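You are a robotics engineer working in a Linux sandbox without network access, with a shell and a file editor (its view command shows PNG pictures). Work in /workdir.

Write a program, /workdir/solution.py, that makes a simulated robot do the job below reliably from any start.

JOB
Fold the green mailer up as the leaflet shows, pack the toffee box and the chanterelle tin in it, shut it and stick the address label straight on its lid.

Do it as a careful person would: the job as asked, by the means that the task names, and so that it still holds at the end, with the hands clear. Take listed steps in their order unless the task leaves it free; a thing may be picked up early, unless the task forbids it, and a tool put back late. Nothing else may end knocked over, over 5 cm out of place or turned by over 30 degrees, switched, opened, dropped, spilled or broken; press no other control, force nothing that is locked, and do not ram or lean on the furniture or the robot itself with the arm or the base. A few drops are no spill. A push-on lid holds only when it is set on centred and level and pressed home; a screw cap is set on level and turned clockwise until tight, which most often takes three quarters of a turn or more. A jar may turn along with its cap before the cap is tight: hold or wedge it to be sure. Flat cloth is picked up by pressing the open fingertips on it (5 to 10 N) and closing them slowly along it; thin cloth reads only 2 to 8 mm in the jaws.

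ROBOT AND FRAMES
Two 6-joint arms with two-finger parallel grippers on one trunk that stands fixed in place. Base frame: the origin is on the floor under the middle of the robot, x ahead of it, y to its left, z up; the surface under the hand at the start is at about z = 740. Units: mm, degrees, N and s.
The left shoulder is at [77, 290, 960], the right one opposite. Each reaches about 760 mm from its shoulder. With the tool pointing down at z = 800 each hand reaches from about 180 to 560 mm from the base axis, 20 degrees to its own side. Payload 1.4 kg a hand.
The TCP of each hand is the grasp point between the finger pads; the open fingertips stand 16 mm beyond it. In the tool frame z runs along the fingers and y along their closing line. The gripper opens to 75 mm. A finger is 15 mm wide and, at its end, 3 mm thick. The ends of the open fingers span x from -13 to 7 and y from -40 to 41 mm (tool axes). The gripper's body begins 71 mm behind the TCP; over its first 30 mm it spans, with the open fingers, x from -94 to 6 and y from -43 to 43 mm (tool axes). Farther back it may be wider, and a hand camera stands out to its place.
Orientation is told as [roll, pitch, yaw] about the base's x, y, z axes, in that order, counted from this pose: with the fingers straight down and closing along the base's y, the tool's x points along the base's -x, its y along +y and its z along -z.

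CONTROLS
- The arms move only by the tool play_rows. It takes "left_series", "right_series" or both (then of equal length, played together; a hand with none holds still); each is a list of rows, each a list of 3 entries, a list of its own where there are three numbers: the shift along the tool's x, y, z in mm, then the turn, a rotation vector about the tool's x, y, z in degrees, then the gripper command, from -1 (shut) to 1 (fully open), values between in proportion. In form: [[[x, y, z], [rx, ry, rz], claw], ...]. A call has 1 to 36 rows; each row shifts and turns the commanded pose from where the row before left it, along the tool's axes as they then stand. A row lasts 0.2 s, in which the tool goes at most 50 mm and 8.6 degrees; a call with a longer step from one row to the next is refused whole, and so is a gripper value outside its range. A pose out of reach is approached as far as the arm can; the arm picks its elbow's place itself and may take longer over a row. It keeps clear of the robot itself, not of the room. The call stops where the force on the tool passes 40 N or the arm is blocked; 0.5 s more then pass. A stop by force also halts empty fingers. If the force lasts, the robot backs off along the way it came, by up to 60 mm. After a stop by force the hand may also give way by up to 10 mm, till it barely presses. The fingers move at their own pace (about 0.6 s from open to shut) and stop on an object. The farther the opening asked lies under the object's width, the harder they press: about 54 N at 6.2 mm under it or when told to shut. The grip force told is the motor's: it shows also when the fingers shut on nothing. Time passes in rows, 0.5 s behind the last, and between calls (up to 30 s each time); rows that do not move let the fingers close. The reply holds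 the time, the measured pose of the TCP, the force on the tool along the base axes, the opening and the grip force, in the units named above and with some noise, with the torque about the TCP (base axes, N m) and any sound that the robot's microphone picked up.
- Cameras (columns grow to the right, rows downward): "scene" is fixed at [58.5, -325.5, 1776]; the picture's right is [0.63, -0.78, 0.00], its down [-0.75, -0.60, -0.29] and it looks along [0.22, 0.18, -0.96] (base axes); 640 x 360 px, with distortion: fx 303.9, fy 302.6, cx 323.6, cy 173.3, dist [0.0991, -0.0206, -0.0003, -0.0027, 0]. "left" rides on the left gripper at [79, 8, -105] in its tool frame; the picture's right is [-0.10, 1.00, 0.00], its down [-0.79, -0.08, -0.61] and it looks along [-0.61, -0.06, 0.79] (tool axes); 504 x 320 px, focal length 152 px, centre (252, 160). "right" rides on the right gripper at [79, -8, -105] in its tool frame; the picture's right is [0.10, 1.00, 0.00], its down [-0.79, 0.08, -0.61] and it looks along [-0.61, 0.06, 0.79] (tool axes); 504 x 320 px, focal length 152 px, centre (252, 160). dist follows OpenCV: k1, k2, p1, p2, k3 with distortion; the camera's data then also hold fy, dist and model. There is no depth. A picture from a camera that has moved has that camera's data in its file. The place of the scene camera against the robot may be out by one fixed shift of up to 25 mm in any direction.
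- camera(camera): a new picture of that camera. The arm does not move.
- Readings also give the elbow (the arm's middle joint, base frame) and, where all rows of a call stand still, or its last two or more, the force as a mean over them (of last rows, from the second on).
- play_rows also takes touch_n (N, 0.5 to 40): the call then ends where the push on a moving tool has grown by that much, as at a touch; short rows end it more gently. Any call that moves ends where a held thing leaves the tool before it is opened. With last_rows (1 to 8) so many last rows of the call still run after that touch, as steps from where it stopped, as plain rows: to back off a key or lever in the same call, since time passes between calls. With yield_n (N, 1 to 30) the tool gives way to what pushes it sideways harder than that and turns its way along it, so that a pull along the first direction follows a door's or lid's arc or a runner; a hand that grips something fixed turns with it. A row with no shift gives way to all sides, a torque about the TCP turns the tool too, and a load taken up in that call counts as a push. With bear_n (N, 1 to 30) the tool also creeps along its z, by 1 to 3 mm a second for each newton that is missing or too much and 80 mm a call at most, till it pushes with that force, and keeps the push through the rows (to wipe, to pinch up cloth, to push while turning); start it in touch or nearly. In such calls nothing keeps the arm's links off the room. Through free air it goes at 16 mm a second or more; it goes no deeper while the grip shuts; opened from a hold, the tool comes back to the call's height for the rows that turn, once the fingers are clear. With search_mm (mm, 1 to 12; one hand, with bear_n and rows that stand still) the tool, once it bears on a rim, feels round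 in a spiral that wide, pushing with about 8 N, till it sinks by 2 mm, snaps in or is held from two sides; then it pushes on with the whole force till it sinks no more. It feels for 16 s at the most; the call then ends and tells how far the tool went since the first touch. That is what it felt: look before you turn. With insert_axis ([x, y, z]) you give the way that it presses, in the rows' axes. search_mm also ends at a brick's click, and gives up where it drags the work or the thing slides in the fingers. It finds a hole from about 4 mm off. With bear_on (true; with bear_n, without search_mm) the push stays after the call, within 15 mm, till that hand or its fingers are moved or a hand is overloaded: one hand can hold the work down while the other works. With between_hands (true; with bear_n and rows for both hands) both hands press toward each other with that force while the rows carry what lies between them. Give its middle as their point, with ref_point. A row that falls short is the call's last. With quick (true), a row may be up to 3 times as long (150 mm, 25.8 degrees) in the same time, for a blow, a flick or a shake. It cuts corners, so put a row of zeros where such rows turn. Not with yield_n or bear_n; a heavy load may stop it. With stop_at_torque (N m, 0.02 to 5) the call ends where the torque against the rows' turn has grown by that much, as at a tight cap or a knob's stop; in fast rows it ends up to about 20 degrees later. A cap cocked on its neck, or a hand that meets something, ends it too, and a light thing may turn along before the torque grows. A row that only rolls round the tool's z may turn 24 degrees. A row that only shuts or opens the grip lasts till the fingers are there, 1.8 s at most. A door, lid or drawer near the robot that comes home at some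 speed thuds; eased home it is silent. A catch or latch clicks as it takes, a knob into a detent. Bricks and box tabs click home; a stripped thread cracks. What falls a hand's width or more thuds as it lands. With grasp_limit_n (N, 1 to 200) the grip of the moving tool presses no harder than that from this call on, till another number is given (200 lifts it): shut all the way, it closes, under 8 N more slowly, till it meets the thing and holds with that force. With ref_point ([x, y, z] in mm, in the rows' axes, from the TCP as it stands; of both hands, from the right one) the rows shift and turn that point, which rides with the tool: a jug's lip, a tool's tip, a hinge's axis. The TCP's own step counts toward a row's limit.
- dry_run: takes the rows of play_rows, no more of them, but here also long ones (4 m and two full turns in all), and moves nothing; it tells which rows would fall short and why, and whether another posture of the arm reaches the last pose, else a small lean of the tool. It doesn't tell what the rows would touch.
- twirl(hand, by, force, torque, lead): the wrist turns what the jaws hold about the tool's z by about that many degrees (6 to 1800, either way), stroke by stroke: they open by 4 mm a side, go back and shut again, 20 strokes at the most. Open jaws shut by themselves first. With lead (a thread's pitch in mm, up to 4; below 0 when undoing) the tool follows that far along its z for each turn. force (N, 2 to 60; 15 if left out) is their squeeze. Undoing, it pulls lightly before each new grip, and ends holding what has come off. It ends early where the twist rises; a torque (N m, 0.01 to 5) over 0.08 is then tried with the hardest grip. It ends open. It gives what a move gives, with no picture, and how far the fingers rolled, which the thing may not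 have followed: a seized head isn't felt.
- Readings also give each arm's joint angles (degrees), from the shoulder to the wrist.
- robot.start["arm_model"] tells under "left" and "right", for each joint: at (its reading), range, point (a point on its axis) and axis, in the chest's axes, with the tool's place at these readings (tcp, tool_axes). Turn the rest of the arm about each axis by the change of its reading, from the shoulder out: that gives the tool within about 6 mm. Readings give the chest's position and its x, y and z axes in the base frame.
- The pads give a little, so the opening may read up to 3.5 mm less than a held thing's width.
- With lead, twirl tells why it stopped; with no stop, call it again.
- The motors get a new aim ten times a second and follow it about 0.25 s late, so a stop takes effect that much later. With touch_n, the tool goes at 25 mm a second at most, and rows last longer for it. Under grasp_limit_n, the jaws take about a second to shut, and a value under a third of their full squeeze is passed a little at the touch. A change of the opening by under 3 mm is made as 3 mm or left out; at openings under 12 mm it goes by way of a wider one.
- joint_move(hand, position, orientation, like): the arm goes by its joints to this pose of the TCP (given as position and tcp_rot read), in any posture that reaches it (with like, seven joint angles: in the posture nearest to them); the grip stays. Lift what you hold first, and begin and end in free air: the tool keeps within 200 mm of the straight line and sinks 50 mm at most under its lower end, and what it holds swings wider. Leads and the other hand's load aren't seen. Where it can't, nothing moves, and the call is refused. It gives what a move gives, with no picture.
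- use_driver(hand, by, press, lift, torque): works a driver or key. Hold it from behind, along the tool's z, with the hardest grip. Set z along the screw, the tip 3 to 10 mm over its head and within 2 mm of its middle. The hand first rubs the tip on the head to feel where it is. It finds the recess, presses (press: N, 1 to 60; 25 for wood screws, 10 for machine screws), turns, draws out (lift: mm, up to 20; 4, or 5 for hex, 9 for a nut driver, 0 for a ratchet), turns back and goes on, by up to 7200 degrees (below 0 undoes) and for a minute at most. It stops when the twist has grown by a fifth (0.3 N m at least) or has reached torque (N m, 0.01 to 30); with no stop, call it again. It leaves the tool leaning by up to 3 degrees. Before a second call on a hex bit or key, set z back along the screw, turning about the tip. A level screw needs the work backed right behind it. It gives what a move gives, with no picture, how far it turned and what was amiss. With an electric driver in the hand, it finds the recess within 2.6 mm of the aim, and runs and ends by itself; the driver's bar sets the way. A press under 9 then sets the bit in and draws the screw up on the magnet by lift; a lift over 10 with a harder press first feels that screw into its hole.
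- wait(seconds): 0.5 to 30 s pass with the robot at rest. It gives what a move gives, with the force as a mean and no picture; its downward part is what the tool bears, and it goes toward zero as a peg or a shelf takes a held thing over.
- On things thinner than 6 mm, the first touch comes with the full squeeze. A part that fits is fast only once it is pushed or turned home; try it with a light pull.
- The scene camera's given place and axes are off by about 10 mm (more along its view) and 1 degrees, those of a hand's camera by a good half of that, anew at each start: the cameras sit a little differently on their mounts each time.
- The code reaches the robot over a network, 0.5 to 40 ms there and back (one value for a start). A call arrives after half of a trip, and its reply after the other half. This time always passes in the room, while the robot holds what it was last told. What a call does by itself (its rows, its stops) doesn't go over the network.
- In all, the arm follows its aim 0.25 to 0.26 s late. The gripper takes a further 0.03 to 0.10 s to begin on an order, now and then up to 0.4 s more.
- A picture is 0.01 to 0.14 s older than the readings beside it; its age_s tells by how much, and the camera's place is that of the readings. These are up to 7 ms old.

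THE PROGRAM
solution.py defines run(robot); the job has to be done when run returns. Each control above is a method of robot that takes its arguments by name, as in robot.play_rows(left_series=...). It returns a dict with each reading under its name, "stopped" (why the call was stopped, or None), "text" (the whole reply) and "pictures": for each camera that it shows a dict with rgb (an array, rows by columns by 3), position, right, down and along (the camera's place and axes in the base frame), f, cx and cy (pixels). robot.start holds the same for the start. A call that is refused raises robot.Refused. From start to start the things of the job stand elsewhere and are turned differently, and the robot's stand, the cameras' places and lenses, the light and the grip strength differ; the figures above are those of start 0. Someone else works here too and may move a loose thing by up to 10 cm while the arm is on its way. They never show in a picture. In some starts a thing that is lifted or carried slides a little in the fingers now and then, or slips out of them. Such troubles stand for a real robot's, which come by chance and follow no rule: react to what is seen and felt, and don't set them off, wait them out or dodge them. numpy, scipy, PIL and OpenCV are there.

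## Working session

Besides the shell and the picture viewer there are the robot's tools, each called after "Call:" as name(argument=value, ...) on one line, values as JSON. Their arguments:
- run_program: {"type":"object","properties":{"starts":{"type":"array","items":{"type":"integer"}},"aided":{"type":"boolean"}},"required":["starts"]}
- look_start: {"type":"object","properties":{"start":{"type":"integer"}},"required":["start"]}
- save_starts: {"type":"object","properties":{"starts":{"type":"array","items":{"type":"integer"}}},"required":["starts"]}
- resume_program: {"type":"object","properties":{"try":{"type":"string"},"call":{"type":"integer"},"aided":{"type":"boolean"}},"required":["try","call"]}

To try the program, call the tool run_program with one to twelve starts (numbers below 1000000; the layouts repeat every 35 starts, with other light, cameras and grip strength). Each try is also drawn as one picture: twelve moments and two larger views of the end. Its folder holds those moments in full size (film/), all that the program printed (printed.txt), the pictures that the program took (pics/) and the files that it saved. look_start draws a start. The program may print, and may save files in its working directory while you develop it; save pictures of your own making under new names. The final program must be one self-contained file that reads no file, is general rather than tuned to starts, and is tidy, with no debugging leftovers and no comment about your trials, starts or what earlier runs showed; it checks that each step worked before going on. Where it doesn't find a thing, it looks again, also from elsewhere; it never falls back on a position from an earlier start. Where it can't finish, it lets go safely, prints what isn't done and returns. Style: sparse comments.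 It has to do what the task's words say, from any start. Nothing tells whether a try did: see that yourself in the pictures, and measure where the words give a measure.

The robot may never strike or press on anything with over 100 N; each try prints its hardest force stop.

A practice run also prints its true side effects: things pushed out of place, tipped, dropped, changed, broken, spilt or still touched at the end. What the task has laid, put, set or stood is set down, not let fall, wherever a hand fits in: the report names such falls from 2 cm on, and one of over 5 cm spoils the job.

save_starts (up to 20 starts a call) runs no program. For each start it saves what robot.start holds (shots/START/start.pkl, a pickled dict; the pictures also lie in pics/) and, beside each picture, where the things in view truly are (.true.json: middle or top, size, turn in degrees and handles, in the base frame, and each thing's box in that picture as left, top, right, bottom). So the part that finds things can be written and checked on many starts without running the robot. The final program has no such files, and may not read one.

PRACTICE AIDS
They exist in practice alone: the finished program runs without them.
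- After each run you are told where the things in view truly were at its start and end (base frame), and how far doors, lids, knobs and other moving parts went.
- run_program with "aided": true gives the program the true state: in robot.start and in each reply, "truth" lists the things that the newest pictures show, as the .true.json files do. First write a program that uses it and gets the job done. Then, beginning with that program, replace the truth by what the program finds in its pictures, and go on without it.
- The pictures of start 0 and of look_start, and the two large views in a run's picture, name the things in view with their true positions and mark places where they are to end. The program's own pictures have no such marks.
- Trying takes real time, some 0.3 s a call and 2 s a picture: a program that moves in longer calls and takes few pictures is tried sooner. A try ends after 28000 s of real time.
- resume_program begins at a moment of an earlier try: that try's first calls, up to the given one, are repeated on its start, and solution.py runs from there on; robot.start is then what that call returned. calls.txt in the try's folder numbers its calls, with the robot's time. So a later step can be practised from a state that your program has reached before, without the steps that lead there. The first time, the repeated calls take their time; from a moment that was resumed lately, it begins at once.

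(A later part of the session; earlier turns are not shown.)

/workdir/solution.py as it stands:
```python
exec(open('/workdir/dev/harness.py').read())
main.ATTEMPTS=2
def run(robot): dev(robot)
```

```bash
cd /workdir; cat src/d_plan.py src/e_bench.py
```

```text
# ------------------------------------------------------- where to do the work

def both_sides(**angles):
    return {f"{hand} {name.replace('_', ' ')}": angle for name, angle in angles.items() for hand in ("left", "right")}


WALLS_UP = {"front": 83, "back": 85, "lid": -42, "tuck": 10, **both_sides(front_ear=0, back_ear=-35)}
EARS_IN = {**WALLS_UP, **both_sides(front_ear=85, back_ear=85)}
LOCKED = both_sides(outer=90, ridge=90, inner=90)
TRAY = {**EARS_IN, **LOCKED, "front": 90, "back": 89}
SHUT = {**TRAY, **both_sides(wing=90), "lid": 90, "tuck": 90}

Stage = namedtuple("Stage", "strokes folds headings carrier")
FACING = range(-45, 46, 5)
STAGES = {
    "walls": Stage([FRONT_HOLD, FRONT_NUDGE, FRONT_RAISE, TUCK_HOLD, TUCK_NUDGE, BACK_HOLD, BACK_RAISE, LEFT_PINCH],
                   {}, range(70, 111, 5), None),
    "right ears": Stage([fold_ear(RIGHT, 1, -40), fold_ear(RIGHT, -1), RIGHT_PINCH], WALLS_UP, FACING, LEFT_PINCH),
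    "left side": Stage([fold_ear(LEFT, 1, -40), fold_ear(LEFT, -1), level_ear(80), slip_under(LEFT),
                        roll_wall(LEFT), SIDE_HOLD],
                       EARS_IN, FACING, RIGHT_PINCH),
    "right side": Stage([slip_under(RIGHT), roll_wall(RIGHT)],
                        {**TRAY, "right outer": 0, "right ridge": 0, "right inner": 0}, FACING, SIDE_HOLD),
    "packing": Stage([lay_in(15, 3, 60), grab_lid(-42)], TRAY, FACING, SIDE_HOLD),
    "flaps": Stage([fold_tuck(), fold_wing(LEFT), fold_wing(RIGHT)], {**TRAY, "lid": LID_WORK}, FACING, grab_lid(-42)),
    "shutting": Stage([steer_tuck(), push_lid()], SHUT, FACING, fold_wing(LEFT)),
}


def labelling(yaw):
    return Stage([lay_label(yaw), BOX_HOLD, wipe(-24), wipe(24)], SHUT, FACING, None)


def stage_moves(stage):
    held = [(stage.carrier.side, stage.carrier.work[-1:] + stage.carrier.leave)] if stage.carrier else []
    return held + [(stroke.side, stroke.poses) for stroke in stage.strokes]


def placed(points, places):
    """Points of a frame on the table, for each of the frame's places (x, y, heading)."""
    return np.swapaxes(spins(places) @ points.T, 1, 2) + lifted(places[:, :2], TABLE)[:, None]


def spins(places):
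    return Rotation.from_rotvec(places[:, 2:] * Z, degrees=True).as_matrix()


def box_distance(points, low, high):
    beyond = np.maximum(low - points, points - high)
    return norm(np.maximum(beyond, 0)) + np.minimum(beyond.max(-1), 0)


def thinned(points, cell=14):
    return points[np.unique(np.round(points / cell), axis=0, return_index=True)[1]]


class Site:
    """Rates places for the mailer by the arms' reach and by the room left to all that stands around."""

    def __init__(self, arms, label, edges, blank):
        self.arms, self.label, self.edges = arms, label, edges
        # The leaflet stands at the back of the table, somewhere beyond the blank.
        self.far = max(600, card_points(blank, {})[:, 0].max() + 20, 800 - self.inland(400 * X))

    def inland(self, points):
        return -(points[..., :2] @ self.edges[:, :2].T + self.edges[:, 2]).max(-1)

    def room(self, points, feeder=True):
        rooms = [self.far - points[..., 0] + 0.25 * (points[..., 2] - TABLE), points[..., 0] - 70,
                 box_distance(points, (-200, -430, PLATFORM_BOTTOM), (PLATFORM_FRONT, 430, PLATFORM_TOP)) - 15]
        if feeder:
            local = self.label.local(points)
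            rooms += [box_distance(local, (-35, -60, -200), (87, 60, 0)), box_distance(local, (-57, -38, -4), (0, 38, 4))]
        return np.min(rooms, axis=(0, -1))

    def reach(self, moves, places):
        margins = [self.arms[side].solve(placed(np.array([p.p for p in poses]), places),
                                         spins(places)[:, None] @ np.array([p.R for p in poses]))[1].min(1)
                   for side, poses in moves]
        return np.min(margins, axis=0)

    @staticmethod
    def cloud(moves, folds):
        points = np.vstack([card_points(LOCAL, folds)] + [gripper_points(poses) for _, poses in moves])
        return thinned(points[(points[:, 2] < 125) | (points[:, 0] > 100)])

    def rate(self, moves, folds, places):
        score = 2 * np.minimum(self.reach(moves, places), 10) + np.minimum(self.inland(places) - 85, 0) / 2
        cloud = self.cloud(moves, folds)
        for part in np.array_split(np.arange(len(places)), len(places) // 100 + 1):
            score[part] += np.minimum(self.room(placed(cloud, places[part])), 20)
        return score

    def choose(self, stage, previous=None):
        moves = stage_moves(stage)
        places = grid(np.arange(350, 500, 12.0), np.arange(-200, 261, 15.0), stage.headings)
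        liking = -np.abs(places - (385, -100, np.median(stage.headings))) @ (0.015, 0.012, 0.06)
        shortlist = np.argsort(-2 * np.minimum(self.reach(moves, places), 10) - liking)[:2500]
        places, score = places[shortlist], self.rate(moves, stage.folds, places[shortlist]) + liking[shortlist]
        if stage.carrier:
            best = np.argsort(-score)[:150]
            places, carry = places[best], [(stage.carrier.side, stage.carrier.work[-1:])]
            way = [self.rate(carry, stage.folds, previous + (places - previous) * t) for t in (0.2, 0.4, 0.6, 0.8)]
            score = score[best] + np.min(way, axis=0)
        if previous is not None:
            score -= 0.02 * norm(places - previous)
        return places[score.argmax()]

    def route(self, start, goal, folds, goods=()):
        """Places from start to goal, turning about the blank's middle where there is room."""
        def middles(places, sign):
            return places + sign * (spins(places) @ (45 * X))

        rim, best = card_points(LOCAL, folds)[::2], (np.inf, None)
        spin = wrap(goal[2] - start[2])
        first, last = middles(np.array([start, goal]), 1)
        for heading in start[2] + spin, start[2] + spin - np.copysign(360, spin):
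            end = vec(*last[:2], heading)
            vias = [[vec(x, y, start[2]), vec(x, y, heading)] for x, y in grid(range(320, 481, 15), range(-150, 281, 20))]
            for via in [[], *vias]:
                path = interpolated([first, *via, end])
                points = placed(rim, middles(path, -1))
                rooms = np.min([self.room(points)] + [norm(points - good.origin).min(1) - 55 for good in goods], axis=0)
                cost = (20 * max(0, min(18, rooms[0], rooms[-1]) - rooms.min()) + np.maximum(18 - rooms, 0).mean()
                        + len(path) + 0.3 * points[..., 1].max() + np.maximum(150 - self.inland(path), 0).mean() / 2)
                best = min(best, (cost, middles(path, -1)), key=lambda option: option[0])
        return best[1]


# ------------------------------------------------ looking and getting about

SURVEY = [pose(*spec, gap=OPEN) for spec in (
    ((300, 140, 220), 0, 0, 0), ((290, 300, 190), -5, 0, 0), ((420, 360, 170), 0, 0, -30),
    ((470, 300, 160), 10, -15, 45), ((480, 230, 140), 25, 10, 100), ((420, 280, 130), 0, 48, 88),
    ((330, 220, 130), 5, 40, 20), ((420, 130, 140), 40, 10, 10), ((330, 170, 150), 0, 0, 45))]
WATCH = [((-70, 210, 170), 0, 10, 60), ((-110, 150, 210), 0, 0, 20), ((0, 250, 150), 0, 25, 85)]
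HANGING = {LEFT: 25, RIGHT: 100}  # how far the goods and the label reach beyond the fingertips
FEEDER = block(np.linspace(-57, 87, 9), np.linspace(-60, 60, 7), [0, -25, -50])
NOTCH_PAIRS = [{side: (vec(*a, 0) * (1, s, 1), vec(*way, 0) * (1, s, 1)),
                -side: (vec(-60.5, -144 * s, 0), vec(-0.7, -0.7 * s, 0))}
               for a, way in (((60.5, 144), (0.7, 0.7)), ((221, 86), (0.55, 0.83))) for s in (1, -1) for side in (LEFT, RIGHT)]


def near(place, other, mm, deg):
    return norm(place[:2] - other[:2]) < mm and abs(wrap(place[2] - other[2])) < deg


def good_points(name, frame):
    length, width, height = GOODS[name]
    return frame.world(block(np.linspace(-0.5, 0.5, 7) * length, np.linspace(-0.5, 0.5, 4) * width, [height]))


class Bench:
    """Knows where things are and moves the hands among them."""

    def __init__(self, robot):
        self.hands = Hands(robot)
        self.arms = {arm.side: arm for arm in self.hands.arms}
        self.mailer = self.label = self.site = None
        self.folds, self.goods = {}, {}
        self.holds = {}  # side: the stroke by which that hand holds the mailer
        self.loads = {}  # side: the poses that would put back what that hand carries
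        self.handled = set()  # goods that have been picked up

    def tour(self, poses):
        views = []
        for p in poses:
            self.hands.travel({arm: BASE.put([p], arm.side) for arm in self.hands.arms})
            views += [View(self.hands, arm) for arm in self.hands.arms]
        return views

    def look(self, scans):
        """Measures the mailer from where the hands are. scans: folds that may stand anywhere in a range."""
        views = [View(self.hands, arm) for side, arm in self.arms.items() if side not in self.holds]

        def fit(place):
            place, folds, count, share = fit_card(views, place, self.folds)
            for name, angles in scans.items():
                folds[name] = scan_fold(views, Frame.on_table(*place), {name: 0, **folds}, name, angles)
            if scans:
                place, folds, count, share = fit_card(views, place, folds)
            return share * (count > 20), Frame.on_table(*place), folds

        best = fit(self.mailer.place)
        if best[0] < 0.8:
            other = fit(find_card(views, self.folds, self.mailer.place))
            best = other if other[0] > best[0] + 0.03 else best
        if best[0] > 0.6:
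            self.mailer, self.folds = best[1:]
        return best[0] > 0.6

    def locate(self, **scans):
        """Looks, and if need be looks again from elsewhere; False if the hands had to move for that."""
        scans = {name.replace("_", " "): angles for name, angles in scans.items()}
        return self.look(scans) or self.look_around(scans)

    def look_around(self, scans):
        for spot in WATCH:
            for side in set(self.arms) - set(self.holds):
                self.stand_by(side, spot)
            if self.look(scans):
                return False
        raise Setback("the mailer is not to be seen as it should be")

    def obstacles(self, side):
        return np.vstack([gripper_points([self.arms[-side].now]), self.label.world(FEEDER),
                          card_points(self.mailer, self.folds), card_points(self.mailer, self.folds, rim=False),
                          *(good_points(*good) for good in self.goods.items())])

    def fly(self, side, goal):
        """Takes a hand through the air to a pose, by a way that passes everything."""
        arm, points = self.arms[side], self.obstacles(side)
        start = arm.now._replace(gap=arm.goal.gap)
        goal = goal._replace(gap=0) if side in self.loads else goal
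        below = HANGING[side] * (side in self.loads)

        def room(p):
            corners = gripper_points([p])
            return min(clearance(p, points), corners[:, 2].min() - TABLE, self.site.room(corners, feeder=False) + 10)

        def raised(p, height, back=0):
            p = shifted(p, -back * p.R[:, 2])
            return arm.eased([shifted(p, Z * max(0, TABLE + height - p.p[2]))])[0]

        aside = self.watch_pose(side, WATCH[0])._replace(gap=start.gap)
        ways = [[goal]] + [[raised(start, height, back), *via, raised(goal, height, back), goal]
                           for via in ([], [aside]) for back in (0, 70) for height in (110, 170, 260)]
        needed, rated = min(20 + below, room(start), room(goal)) - 4, []
        for way in ways:
            rated.append(min(map(room, arm.sweep([start, *way]))))
            if rated[-1] >= needed:
                break
        if arm.margin([goal]) < 0 or not self.hands.travel({arm: ways[np.argmax(rated)]}):
            raise Setback(f"the {arm.name} hand did not get to its place")

    def watch_pose(self, side, spot, beyond=20):
        (dx, dy, z), *angles = spot
        x, y, _ = self.mailer.origin
        at = np.clip(x + dx, 270, 430), max(side * y + dy, beyond), z
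        return self.arms[side].eased(BASE.put([pose(at, *angles, gap=OPEN)], side))[0]

    def stand_by(self, side, spot=WATCH[0]):
        self.fly(side, self.watch_pose(side, spot))

    def make_way(self, side, points):
        """Takes a hand aside if it is idle and near these points."""
        hand = gripper_points([self.arms[side].now])
        if side not in {*self.holds, *self.loads} and cKDTree(points[:, :2]).query(hand[:, :2])[0].min() < 55:
            self.fly(side, self.watch_pose(side, WATCH[0], max(20, (side * points[:, 1]).max() + 160)))

    def approach(self, stroke):
        """Hovers for a stroke till the mailer is seen from there where it was expected."""
        poor_view = False
        for _ in range(4):
            expected = self.mailer.place
            self.make_way(-stroke.side, gripper_points(self.mailer.put(stroke.poses)))
            self.fly(stroke.side, self.mailer.put(stroke.hover)[0])
            if not self.look({}) and not poor_view:
                self.look_around({})
                poor_view = near(self.mailer.place, expected, 20, 8)
            elif near(self.mailer.place, expected, 20, 8):
                return
        raise Setback("the mailer does not stay in place")

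    def play(self, stroke, *parts, frame=None):
        arm = self.arms[stroke.side]
        if not self.hands.go(arm, (frame or self.mailer).put(sum(parts, [])), stroke.step):
            raise Setback(f"the {arm.name} hand was stopped")

    def perform(self, stroke, seconds):
        self.approach(stroke)
        self.play(stroke, stroke.hover, stroke.enter, stroke.work)
        self.hands.wait(seconds)
        self.play(stroke, stroke.leave)

    def hold(self, stroke, thickness=None):
        if self.holds.get(stroke.side) is stroke:
            return
        self.release(stroke.side)
        self.approach(stroke)
        self.play(stroke, stroke.hover, stroke.enter, stroke.work)
        self.holds[stroke.side] = stroke
        if thickness and not thickness[0] < self.arms[stroke.side].gap < thickness[1]:
            raise Setback("the jaws missed the card")

    def release(self, side):
        if side in self.holds:
            stroke = self.holds.pop(side)
            self.play(stroke, stroke.leave)

    def carry(self, side, place):
        """Slides the mailer over the table in the hand that pinches it."""
        if near(self.mailer.place, place, 8, 3):
            return
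        held, start = self.holds[side].work[-1], self.mailer.place
        way = interpolated([start, vec(*place[:2], start[2] + wrap(place[2] - start[2]))], (15, 15, 5))
        poses = [Frame.on_table(*p).put([held._replace(force=-3 * Z)])[0] for p in way[1:]]
        card = placed(card_points(LOCAL, self.folds), way).reshape(-1, 3)
        self.make_way(-side, np.vstack([gripper_points(poses), card[card[:, 2] > self.arms[-side].now.p[2] - 30]]))
        self.mailer = Frame.on_table(*place)
        if not self.hands.go(self.arms[side], poses + self.mailer.put([held])):
            self.mailer = Frame.on_table(*way[np.argmin(norm([p.p - self.arms[side].now.p for p in poses]))])
            raise Setback("the mailer could not be moved on")

    def in_notch(self, side, pair, leg, out=0, height=0, down=0):
        """A fingertip in one of two notches of the blank's outline, at each place of a leg."""
        (point, opening), other = pair[side], pair[-side][0]
        point = point + (opening * out if out else 6 * (other - point) / norm(other - point)) + Z * height
        poses = [pose(p, np.interp(p[0], [220, 320], [-25, 0]), force=(0, 0, -down)) for p in placed(point[None], leg)[:, 0]]
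        return [self.arms[side].eased([p])[0] for p in poses]

    def notches(self, leg):
        """The best two opposite notches for this leg, and how well they will do."""
        def rate_way(side, way):
            inland = self.site.inland(np.array([p.p for p in way]))
            lowest = np.minimum.accumulate(inland)
            climbs = ((lowest < 12) & (inland > lowest + 5) & (inland > -20)).any()  # it would catch on the table's edge
            return min(2 * self.arms[side].margin(way), self.site.room(gripper_points(way)), 15) - 30 * climbs

        def rate(pair):
            places = leg[np.linspace(0, len(leg) - 1, 5).astype(int)]
            ways = {side: self.in_notch(side, pair, leg[:1], 18) + self.in_notch(side, pair, places) for side in pair}
            apart = min(a.p[1] - b.p[1] for a, b in zip(ways[LEFT], ways[RIGHT]))
            return apart / 100 + min(apart - 160, *(rate_way(*way) for way in ways.items()))

        return max(((rate(pair), pair) for pair in NOTCH_PAIRS), key=lambda option: option[0])

    def drag(self, place):
        """Slides the flat blank between two fingertips, leg by leg."""
        def together(step, poses_of):
            if not self.hands.go_both({arm: poses_of(side) for side, arm in self.arms.items()}, step):
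                raise Setback("the blank could not be moved")

        def tips(side, *how):
            return self.in_notch(side, pair, leg, *how)

        for _ in range(8):
            if near(self.mailer.place, place, 12, 4):
                return
            route = self.site.route(self.mailer.place, place, self.folds, self.goods.values())
            spun = np.abs(route[:, 2] - route[0, 2])
            legs = [route[spun <= most] for most in (105, 90, 75, 60, 45, 30, 15)]
            options = [(*self.notches(leg), leg) for leg in {len(leg): leg for leg in legs}.values()]
            _, pair, leg = max(options, key=lambda option: min(option[0], 8) + abs(option[2][-1, 2] - route[0, 2]) / 20)
            for side in sorted(self.arms, key=lambda side: side * (self.arms[side].now.p - tips(side)[0].p)[1]):
                self.fly(side, tips(side, 18, 70)[0])
            if not (self.locate() and near(self.mailer.place, leg[0], 15, 6)):
                continue
            leg[0] += (*(self.mailer.place - leg[0])[:2], wrap(self.mailer.heading - leg[0, 2]))
            together(8, lambda side: [tips(side, 18, 12)[0], tips(side, 18, 0, 4)[0]])
            together(12, lambda side: tips(side, 0, 0, 4))
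            lag = {side: np.clip(arm.goal.p - arm.now.p, -15, 15) * (1, 1, 0) for side, arm in self.arms.items()}
            together(8, lambda side: [shifted(self.arms[side].goal, lag[side])])
            together(12, lambda side: [tips(side, 6, 3)[-1], tips(side, 15, 12)[-1], tips(side, 18, 70)[-1]])
            self.mailer = Frame.on_table(*leg[-1])
            self.locate()
        raise Setback("the blank does not get to its place")

    def shove(self, place):
        """Slides the shut box between two fingertips."""
        def tips(side, places, *how):
            return [self.arms[side].eased(Frame.on_table(*p).put([beside_box(*how)], side))[0] for p in places]

        def together(*legs):
            paths = {arm: sum((tips(side, *leg) for leg in legs), []) for side, arm in self.arms.items()}
            if not self.hands.go_both(paths, 10):
                raise Setback("the box could not be moved")

        for side in self.arms:
            self.fly(side, tips(side, [self.mailer.place], 25, 110)[0])
        self.locate()
        way = interpolated([self.mailer.place, place], (15, 15, 5))
        together((way[:1], 25, 110), (way[:1], 15, 25), (way[:1], 0, 25, 2), (way, 0, 25, 5))
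        together((way[-1:], 0, 25), (way[-1:], 15, 25), (way[-1:], 25, 110))
        self.mailer = Frame.on_table(*place)
        self.locate()

    def withdraw(self):
        """Lets go of the mailer, puts back what is carried and takes both hands clear."""
        for side, arm in self.arms.items():
            if side in self.loads:
                continue
            here = arm.now._replace(gap=min(arm.gap + 25, OPEN) if arm.gap > 1 else 0)
            self.hands.go(arm, [here])
            self.hands.go(arm, arm.eased([shifted(here, 15 * Z - 60 * here.R[:, 2])]))
        self.holds = {}
        for side, poses in list(self.loads.items()):
            self.fly(side, poses[0])
            self.hands.go(self.arms[side], poses, 10)
            del self.loads[side]
        for side in self.arms:
            self.stand_by(side)
```

```bash
cd /workdir; cat src/f_job.py dev/harness.py
```

```text
# ----------------------------------------------------------------- the job

ATTEMPTS = 5
HAND = {LEFT: "left", RIGHT: "right"}
ONE_PLY, TWO_PLY = (0.8, 6), (4, 14)
SPOTS = lifted(grid(np.arange(180, 620, 15), np.arange(60, 780, 15)), TABLE)


def expect(condition, trouble):
    if not condition:
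        raise Setback(trouble)


class Job(Bench):
    def steps(self):
        return [("find the mailer, the goods and the label", self.survey),
                ("make room for folding", self.make_room),
                ("raise the front wall", self.raise_front),
                ("raise the back wall", self.raise_back),
                ("fold the right ears in", lambda: self.fold_ears(RIGHT)),
                ("fold the left ears in", lambda: self.fold_ears(LEFT)),
                ("fold the left side wall", lambda: self.fold_side(LEFT)),
                ("fold the right side wall", lambda: self.fold_side(RIGHT)),
                *((f"pack the {name}", lambda name=name: self.pack(name)) for name in GOODS),
                ("fold the lid's flaps", self.fold_flaps),
                ("shut the lid", self.shut),
                ("stick the label on", self.stick_label),
                ("rub the label down", self.rub_label)]

    def attempt(self, step):
        for again in range(ATTEMPTS):
            try:
                if again and self.site:
                    self.withdraw()
                    self.locate()
                step()
                return True
            except Setback as trouble:
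                print(f"Setback: {trouble}.")
        return False

    def survey(self):
        views = self.tour(SURVEY)
        place, share = calibrate(self.hands.arms, views, find_card(views[:4], {}))
        expect(share > 0.7, "the flat mailer was not found")
        self.mailer = Frame.on_table(*place)
        self.label = find_label(views[1:8:2]) or find_label(views[1::2])
        self.goods = {name: find_good(views, name) for name in GOODS}
        expect(self.label and all(self.goods.values()), "the label or one of the goods was not found")
        site = Site(self.arms, self.label, table_edges(views), self.mailer)
        self.places, place = {}, None
        for name, stage in STAGES.items():
            self.places[name] = place = site.choose(stage, place)
        self.site = site

    # The goods

    def see_good(self, name):
        """Finds one of the goods anew with the left hand's camera."""
        arm = self.arms[LEFT]
        found = find_good([View(self.hands, arm)], name)
        for spot in [] if found else [self.above(self.goods[name].origin - 60 * X, 170), *BASE.put(SURVEY[1:5])]:
            self.fly(LEFT, spot)
            found = find_good([View(self.hands, arm)], name)
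            if found:
                break
        expect(found, f"the {name} is not to be seen")
        moved = norm(found.origin - self.goods[name].origin)
        self.goods[name] = found
        return moved < 20

    def above(self, point, height, down=0):
        return self.arms[LEFT].eased(BASE.put([pose((*point[:2], height), force=(0, 0, -down))]))[0]

    def grasp(self, name):
        """The frame and tilt to take one of the goods by, or None if it lies out of reach."""
        arm, box, options = self.arms[LEFT], Frame.on_table(*self.places["packing"]), []
        around = np.vstack([good_points(*good) for good in self.goods.items() if good[0] != name] + [BASE.origin])
        for frame in (self.goods[name].sub(deg=deg) for deg in (90, -90)):
            for tilt in range(0, 41, 5):
                poses = frame.put(pick_up(tilt, OPEN).poses)
                margin = min(arm.margin(poses + box.put(lay_in(tilt, 3, OPEN).poses)),
                             self.site.room(gripper_points(poses)), *(clearance(p, around) for p in poses))
                options.append((min(margin, 12) - abs(tilt - 15) / 20, frame, tilt))
        score, *best = max(options, key=lambda option: option[0])
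        return best if score > 3 else None

    def parking(self, name, busy):
        """The best spot to slide one of the goods to, and how bad it is."""
        here, spots = self.goods[name].origin, SPOTS[:, :2]
        others = [good_points(*good) for good in self.goods.items() if good[0] != name]
        in_way = cKDTree(np.vstack(others + [card_points(self.mailer, self.folds)])[:, :2])
        ways = here[:2] + (spots - here[:2]) * np.linspace(0, 1, 12)[:, None, None]
        passing = in_way.query(ways)[0]
        reach = norm(spots - self.arms[LEFT].base[:2])
        lack = [90 - busy.query(spots)[0], 5 * (60 - self.site.inland(spots)), 90 - passing[-1],
                (min(60, passing[0, 0]) - passing.min(0)) / 2, reach - 420, 250 - reach]
        cost = 10 * np.maximum(lack, 0).sum(0) + norm(spots - here[:2])
        return cost.min(), SPOTS[cost.argmin()]

    def slide(self, name, spot):
        arm, height = self.arms[LEFT], GOODS[name][2]
        self.make_way(RIGHT, gripper_points([self.above(p, height) for p in (self.goods[name].origin, spot)]))
        self.fly(LEFT, self.above(self.goods[name].origin, 95))
        if self.see_good(name):
            way = np.linspace(self.goods[name].origin, spot, 8)
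            self.hands.go(arm, [self.above(way[0], height + 15), self.above(way[0], height, 7)], 8)
            self.hands.go(arm, [self.above(p, height, 7) for p in way], 12)
            self.hands.go(arm, [self.above(spot, height + 10), self.above(spot, 110)])
            self.goods[name] = Frame(spot, self.goods[name].R)
            self.see_good(name)

    def arrange(self, points):
        """Slides the goods clear of these points and to where they can be taken."""
        busy = cKDTree(points[:, :2])
        for _ in range(6):
            moves = [(*self.parking(name, busy), name) for name, frame in self.goods.items()
                     if busy.query(good_points(name, frame)[:, :2])[0].min() < 18 or not self.grasp(name)]
            if not moves:
                return
            _, spot, name = min(moves, key=lambda move: move[0])
            if norm(spot - self.goods[name].origin) < 20:
                return
            self.slide(name, spot)

    def make_room(self):
        route = self.site.route(self.mailer.place, self.places["walls"], {})
        notches = [point + 25 * opening for pair in NOTCH_PAIRS for point, opening in pair.values()]
        points = [placed(np.vstack([card_points(LOCAL, {}), notches]), route).reshape(-1, 3)]
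        for name in list(STAGES)[:5]:
            cloud = self.site.cloud(stage_moves(STAGES[name]), STAGES[name].folds)
            points.append(placed(cloud[cloud[:, 2] < 35], self.places[name][None])[0])
        self.arrange(thinned(np.vstack(points)))

    def take_good(self, name):
        """Grips one of the goods and lifts it; gives the hand's tilt."""
        arm, width = self.arms[LEFT], GOODS[name][1]
        for _ in range(4):
            if not self.grasp(name):
                self.arrange(card_points(self.mailer, self.folds))
            expect(self.grasp(name), f"the {name} is out of reach")
            frame, tilt = self.grasp(name)
            hover = frame.put(pick_up(tilt, OPEN).hover)
            self.make_way(RIGHT, gripper_points(hover))
            self.fly(LEFT, hover[0])
            if self.see_good(name) and self.grasp(name) and abs(wrap(self.grasp(name)[0].heading - frame.heading)) < 25:
                break
        else:
            raise Setback(f"the {name} does not stay in place")
        frame, pick = self.grasp(name)[0], pick_up(tilt, OPEN)
        self.play(pick, pick.hover, pick.enter, frame=frame)
        self.hands.grip(arm, 0, grasp_limit_n=20)
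        self.hands.wait(1)
        expect(abs(arm.gap - width + 1.5) < 5, f"the jaws missed the {name}")
        self.loads[LEFT] = frame.put(pick.leave + pick.work + pick.enter[::-1] + pick.hover)
        self.handled.add(name)
        self.play(pick, pick.leave, frame=frame)
        return tilt

    def in_box(self, name):
        length, width, _ = GOODS[name]
        self.fly(LEFT, self.mailer.put([pose((-5, 0, 100), 0, 15, 90, width + 10)])[0])
        view = View(self.hands, self.arms[LEFT])
        inside = self.mailer.world(block(np.arange(-48, 49, 4), np.arange(-80, 81, 4), [30]))
        return 16 * view.sample(coloured(view, name), view.pixels(inside), 0).sum() > 0.4 * length * width

    def pack(self, name):
        arm, width = self.arms[LEFT], GOODS[name][1]
        height = 3 + sum(size[2] for other, size in GOODS.items() if other not in self.goods)

        def check_grip():
            if arm.gap < width - 8:
                del self.loads[LEFT]
                raise Setback(f"the {name} slipped out")

        if LEFT in self.holds or not near(self.mailer.place, self.places["packing"], 25, 8):
            self.take_to("packing", TWO_PLY)
            self.release(LEFT)
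        if not (name in self.handled and self.in_box(name)):
            lay = lay_in(self.take_good(name), height, width + 10)
            check_grip()
            self.approach(lay)
            check_grip()
            self.play(lay, lay.hover, lay.enter)
            check_grip()
            self.play(lay, lay.work)
            del self.loads[LEFT]
            self.hands.grip(arm, width + 10, grasp_limit_n=200)
            self.play(lay, lay.leave)
            expect(self.in_box(name), f"the {name} does not lie in the box")
        del self.goods[name]

    # The mailer

    def take_to(self, stage, thickness):
        carrier = STAGES[stage].carrier
        self.release(-carrier.side)
        self.hold(carrier, thickness)
        self.folds["front"] = 90
        self.carry(carrier.side, self.places[stage])

    def lift_flap(self, stroke):
        """Nudges a flap till the fingertip stays on its edge all the way up."""
        arm = self.arms[stroke.side]
        for _ in range(4):
            self.approach(stroke)
            self.play(stroke, stroke.hover, stroke.enter, stroke.work)
            if abs(self.mailer.local(arm.now.p)[0]) > abs(stroke.work[-1].p[0]) - 7:
                self.hands.wait(3)
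                return self.play(stroke, stroke.leave)
            self.play(stroke, stroke.hover)

    def raise_front(self):
        self.drag(self.places["walls"])
        self.hold(FRONT_HOLD)
        self.folds.setdefault("front", 0)
        if self.folds["front"] < 6:
            self.lift_flap(FRONT_NUDGE)
            self.folds["front"] = 8
        self.perform(FRONT_RAISE, 8)
        self.folds["front"] = WALLS_UP["front"]
        self.release(LEFT)
        self.stand_by(LEFT)
        self.locate(front=range(0, 121, 8))
        expect(self.folds["front"] > 70, "the front wall did not stay up")

    def raise_back(self):
        if not near(self.mailer.place, self.places["walls"], 25, 8):
            self.hold(LEFT_PINCH, ONE_PLY)
            self.carry(LEFT, self.places["walls"])
            self.release(LEFT)
        self.hold(TUCK_HOLD)
        self.lift_flap(TUCK_NUDGE)
        self.folds["tuck"] = 8
        self.hold(BACK_HOLD)
        self.perform(BACK_RAISE, 10)
        self.folds = {**WALLS_UP, "front": self.folds["front"]}
        self.release(RIGHT)
        self.stand_by(RIGHT)
        self.locate(back=range(0, 121, 8), lid=range(-60, 30, 8), **both_sides(back_ear=range(-70, 21, 10)))
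        expect(self.folds["back"] > 65, "the back wall did not stay up")

    def fold_ears(self, side):
        self.take_to("right ears" if side == RIGHT else "left side", ONE_PLY)
        for end, name in ((1, f"{HAND[side]} back ear"), (-1, f"{HAND[side]} front ear")):
            for _ in range(3):
                if self.folds[name] < 60:
                    self.perform(fold_ear(side, end, min(self.folds[name], WALLS_UP[name])), 6)
                    self.folds[name] = EARS_IN[name]
                    self.locate(**{name: range(-70, 121, 10)})
            expect(self.folds[name] > 60, f"the {name} did not stay in")

    def fold_side(self, side):
        self.take_to(f"{HAND[side]} side", ONE_PLY if side == LEFT else TWO_PLY)
        arm, holder = self.arms[side], self.arms[-side]
        under, roll, ridge = slip_under(side), roll_wall(side), press_ridge(side)
        if side == LEFT:
            self.perform(level_ear(self.folds["back"]), 2)
            self.folds["back"] = TRAY["back"]
        self.approach(under)
        held, edge = holder.goal, self.mailer.world((0, -side * HALF_WIDTH, 0))
        tip = turn(self.mailer.R[:, 0], side * 5)
        self.hands.go(holder, [Pose(edge + tip @ (held.p - edge), tip @ held.R, 0, 2 * Z)], 5)
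        self.play(under, under.hover, under.enter)
        self.hands.go(holder, [held], 5)
        self.hands.heard = ""
        self.play(roll, roll.enter)
        self.play(roll, roll.work)
        self.hands.wait(1)
        self.hands.go(holder, [held], 5)
        self.play(roll, roll.leave)
        self.folds.update({name: TRAY[name] for name in TRAY if name.startswith((HAND[side], "front", "back"))})
        self.play(ridge, ridge.poses)
        expect("click" in self.hands.heard, "the wall's tabs did not click home")

    @property
    def lid_angle(self):
        return self.folds["back"] - 90 + self.folds["lid"]

    def fold_flaps(self):
        self.stand_by(LEFT)
        self.locate(lid=range(-60, 30, 8))
        self.hold(grab_lid(self.lid_angle), ONE_PLY)
        self.folds["lid"] = LID_WORK
        self.carry(RIGHT, self.places["flaps"])
        self.perform(fold_tuck(), 6)
        self.folds["tuck"] = 75
        for side in LEFT, RIGHT:
            self.hold(fold_wing(side))
            self.folds[f"{HAND[side]} wing"] = 170
            self.hands.wait(3)
        self.release(RIGHT)
        self.folds["right wing"] = 100
        self.carry(LEFT, self.places["shutting"])
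        self.release(LEFT)
        self.folds.update({"left wing": 100, "lid": -5})
        self.stand_by(LEFT)
        self.locate(lid=range(-60, 30, 8), tuck=range(0, 150, 10), left_wing=range(0, 150, 10), right_wing=range(0, 150, 10))

    def place_box(self, stage):
        """Shoves the box to a better place for this stage, if it stands badly."""
        moves = stage_moves(stage._replace(carrier=None))
        for _ in range(3):
            here = self.site.rate(moves, stage.folds, self.mailer.place[None])[0]
            if here > 30:
                return
            place = self.site.choose(stage._replace(carrier=None), self.mailer.place)
            if self.site.rate(moves, stage.folds, place[None])[0] < here + 8:
                return
            self.release(LEFT)
            self.shove(place)

    def pushed_angle(self):
        """The lid's angle, told by the fingertip that lies on it."""
        x, _, z = lid_frame(0).local(self.mailer.local(self.arms[RIGHT].now.p))
        return np.degrees(np.arctan2(-x, z)) + 3

    def see_lid(self):
        self.locate(lid=range(-20, 95, 6), tuck=range(50, 120, 10))

    def shut(self):
        self.see_lid()
        self.place_box(STAGES["shutting"])
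        steer, push = steer_tuck(), push_lid(self.lid_angle)
        if self.lid_angle < 60:
            self.approach(steer)
            self.fly(RIGHT, self.mailer.put(push.hover)[0])
            self.play(steer, steer.hover, steer.enter)
            self.play(push, push.hover, push.enter)
            steer = steer_tuck(self.pushed_angle(), self.folds["tuck"])
            self.play(steer, steer.work)
            self.play(push, push.work)
            self.play(steer, steer.leave)
        else:
            self.approach(push)
            self.play(push, push.hover, push.enter, push.work)
        expect(self.pushed_angle() > 65, "the tuck flap caught on the front wall")
        self.play(push, push.leave)
        self.hands.wait(15)
        self.play(push, [shifted(push.leave[-1], 60 * Z, force=0 * Z)])
        self.folds = dict(SHUT)
        self.stand_by(RIGHT)
        self.see_lid()
        expect(self.lid_angle > 82 and self.folds["tuck"] > 75, "the lid did not stay shut")
        self.folds = dict(SHUT)

    # The label

    def see_label(self):
        """Finds the label anew with the right hand's camera."""
        found = find_label([View(self.hands, self.arms[RIGHT])])
        for spot in [] if found else BASE.put(SURVEY[1:5], RIGHT):
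            self.fly(RIGHT, spot)
            found = find_label([View(self.hands, self.arms[RIGHT])])
            if found:
                break
        expect(found, "the label is not to be seen on its feeder")
        stayed = near(found.place, self.label.place, 15, 8)
        self.label = self.site.label = found
        return stayed

    def peeling(self):
        """The pitch and yaw of the hand that best reach the label."""
        def rate(way):
            poses = self.label.put(peel(*way).poses)
            margin = min(self.arms[RIGHT].margin(poses[:-1]), self.site.room(gripper_points(poses), feeder=False))
            return min(margin, 10) - abs(way[0] - 25) / 10 + way[1] / 60
        return max(((pitch, yaw) for pitch in range(0, 46, 5) for yaw in (90, -90)), key=rate)

    def take_label(self):
        """Peels the label off its feeder while the left hand holds the box; gives the yaw of the grip."""
        arm = self.arms[RIGHT]
        for _ in range(4):
            pitch, yaw = self.peeling()
            self.place_box(labelling(yaw))
            self.hold(BOX_HOLD)
            stroke = peel(pitch, yaw)
            self.fly(RIGHT, self.label.put(stroke.hover)[0])
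            if self.see_label():
                break
        self.play(stroke, stroke.hover, stroke.enter, stroke.work, frame=self.label)
        self.hands.wait(1)
        self.hands.go(arm, self.label.put(stroke.leave[:2]) + arm.eased(self.label.put(stroke.leave[2:])), 8)
        expect(View(self.hands, arm).whiteness(self.label) < 0.5, "the label stayed on its feeder")
        self.loads[RIGHT] = self.label.sub(-LABEL_PLACE).put(lay_label(yaw).poses)
        return yaw

    def stick_label(self):
        lay = lay_label(self.take_label())
        expect(self.hands.travel({self.arms[RIGHT]: self.mailer.put(lay.hover)}), "the label could not be carried over")
        self.look({})
        self.play(lay, lay.hover, lay.enter)
        del self.loads[RIGHT]
        self.play(lay, lay.work)
        self.play(lay, lay.leave)

    def rub_label(self):
        self.stand_by(RIGHT)
        self.locate()
        expect(View(self.hands, self.arms[RIGHT]).whiteness(self.mailer.sub(LABEL_PLACE)) > 0.5, "the label is not on the lid")
        self.release(LEFT)
        self.fly(LEFT, self.mailer.put(wipe(0).hover)[0])
        for stroke in wipe(0), wipe(-24), wipe(24):
            self.play(stroke, stroke.poses)
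        self.stand_by(LEFT)
        self.see_lid()
        expect(self.lid_angle > 82, "the lid has come open")


def run(robot):
    job = Job(robot)
    steps = job.steps()
    while steps and job.attempt(steps[0][1]):
        steps.pop(0)
    if job.site:
        job.attempt(job.withdraw)
    print("Not done: " + "; ".join(what for what, _ in steps) + "." if steps else "Done.")
# dev solution: exec'd from solution.py. Pickles the Job after each step so that resume_program can go on from there.
import sys,importlib,numpy as np
sys.path.insert(0,'/workdir'); sys.dont_write_bytecode=True
import main; importlib.reload(main)
exec(open('/workdir/dev/hooks.py').read())
from main import *
LOG=open('log.txt','w')
def log(*a): print(*a,file=LOG,flush=True)
def short(n): return ''.join(w[0] for w in n.split()) if ' ' in n else n[:2]
TN={'front':'front wall','back':'back wall','lid':'lid','tuck':'tuck flap'}
for h in('left','right'): TN.update({f'{h} front ear':f'{h} front ear',f'{h} back ear':f'{h} back ear',f'{h} wing':f'{h} lid wing',f'{h} outer':f'{h} outer wall',f'{h} ridge':f'{h} wall top',f'{h} inner':f'{h} inner wall'})
def truth(r):
    m=r.truth.get('green mailer'); return np.array([*m['centre'][:2],wrap(m['yaw']+90)]) if m else np.zeros(3)
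def tfolds(r): return ' '.join(f"{short(k)}{r.truth[v]['now']:.0f}" for k,v in TN.items() if v in r.truth and abs(r.truth[v]['now'])>1)
_fit=main.fit_card; FIT=[]
VIEWS=[]
def fit_card2(*a):
    o=_fit(*a); FIT.append(o); VIEWS[:]=a[0]; return o
main.fit_card=fit_card2
_look=Bench.look
def look(s,scans):
    FIT.clear(); t0=time.time(); before=s.mailer.place; f0=dict(s.folds); ok=_look(s,scans); r=s.hands.robot; e=s.mailer.place-truth(r); e[2]=wrap(e[2]); d=s.mailer.place-before; d[2]=wrap(d[2])
    log(f' [{r.n}] look',ok,s.mailer.place.round(),'d',d.round(),'err',e.round(),[(int(f[2]),round(float(f[3]),2)) for f in FIT],
        ' '.join(f"{short(k)}{v:.0f}/{r.truth.get(TN[k],{}).get('now',np.nan):.0f}" for k,v in s.folds.items() if k.split()[-1] not in('ridge','inner')))
    pickle.dump(dict(views=[(v.arm,v.joints,v.rgb.astype(np.uint8),v.hidden,v.table,v.focal,v.centre) for v in VIEWS],before=before,f0=f0,place=s.mailer.place,folds=s.folds,scans=scans,truth=r.truth),open(f'look{r.n}.pk','wb'))
    return ok
Bench.look=look
_play=Hands.play
def play(s,paths,**k):
    ok=_play(s,paths,**k); r=s.robot
    for a in paths:
        if np.linalg.norm(a.goal.force)>0 or not ok:
            log(f' [{r.n}]',a.name[0],'' if ok else 'FAILED','off',(a.now.p-a.goal.p).round(1),'F',a.goal.force.round(),'felt',np.round(r.last.get(a.name+'_contact_force',[0])),'gap',a.gap)
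    return ok
Hands.play=play
def labinfo(r):
    t=r.truth['address label']; M=Frame.on_table(*truth(r)); return f"label {M.local(t['centre']).round()} {wrap(t['yaw']+90-M.heading)} {t['foot_top_z']} lid {r.truth['lid']['now']}"
def goodsinfo(r):
    M=Frame.on_table(*truth(r)); return ' '.join(f"{n[:3]}{M.local(r.truth[n]['centre']).round()}{wrap(r.truth[n]['yaw']-M.heading):.0f}" for n in GOODS if n in r.truth)
def mprint(*a): log('!!',f'[{RR[0].n}]',*a)
main.print=mprint; RR=[None]
_sg=Job.see_good
def see_good(s,name):
    o=_sg(s,name); r=s.hands.robot; t=r.truth[name]; log(f' [{r.n}] good',name[:3],o,s.goods[name].place.round(),'err',(s.goods[name].origin[:2]-t['centre'][:2]).round(),round((s.goods[name].heading-t['yaw']+90)%180-90)); return o
Job.see_good=see_good
_sl=Job.see_label
def see_label(s):
    o=_sl(s); r=s.hands.robot; t=r.truth['address label']; log(f' [{r.n}] label',o,s.label.place.round(),'err',(s.label.origin[:2]-t['centre'][:2]).round(),round(wrap(s.label.heading-t['yaw']-90),1),s.peeling()); return o
Job.see_label=see_label
_w=View.whiteness
def whiteness(s,l): o=_w(s,l); log('  whiteness',round(o,2)); return o
View.whiteness=whiteness
def dev(robot,last=99,state=None):
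    if state:
        d=sorted(glob.glob(f'/workdir/runs/{state[0]:03d}_*'+(f'start{state[2]}' if len(state)>2 else '')))[0]
        job,n,tr=pickle.load(open(f'{d}/step{state[1]}.pk','rb')); r=Rec(robot,n); r.truth={**tr,**r.truth}; job.hands.robot=r; first=state[1]+1
        for a in job.hands.arms: a.table=getattr(a,'table',np.array([215,196,166.] if a.side>0 else [175,163,137.]))
        if not hasattr(job.site,'edges'): job.site.edges=np.array([[-1,0,255.],[0,1,-430]])
        for side,k in job.holds.items():
            for v in vars(main).values():
                if isinstance(v,Stroke) and v.side==k.side and len(v.poses)==len(k.poses) and np.allclose([p.p for p in v.poses],[p.p for p in k.poses]): job.holds[side]=v
    else: r=Rec(robot); job=Job(r); first=0
    RR[0]=r
    if not hasattr(job,'handled'): job.handled=set()
    try:
        for i,(what,step) in list(enumerate(job.steps()))[first:last+1]:
            t0=time.time(); log('==',i,what); ok=job.attempt(step)
            log('##',i,'ok' if ok else 'FAIL',f'@{r.n} {time.time()-t0:.0f}s',truth(r),tfolds(r) if i>1 else '',labinfo(r) if i>11 else '',goodsinfo(r) if i in(8,9) else '')
            if not ok or i==min(last,len(job.steps())-1): print(i,'ok' if ok else 'FAIL',r.n,labinfo(r) if i>11 else '')
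            if i==0 and ok: log({k:v.round() for k,v in job.places.items()},'label',job.label.place,{k:v.place for k,v in job.goods.items()},'err',job.mailer.place-truth(r))
            if not ok: break
            job.hands.robot=None; pickle.dump((job,r.n,r.truth),open(f'step{i}.pk','wb')); job.hands.robot=r
        else:
            if last==99: job.attempt(job.withdraw)
    finally: r.save()
```

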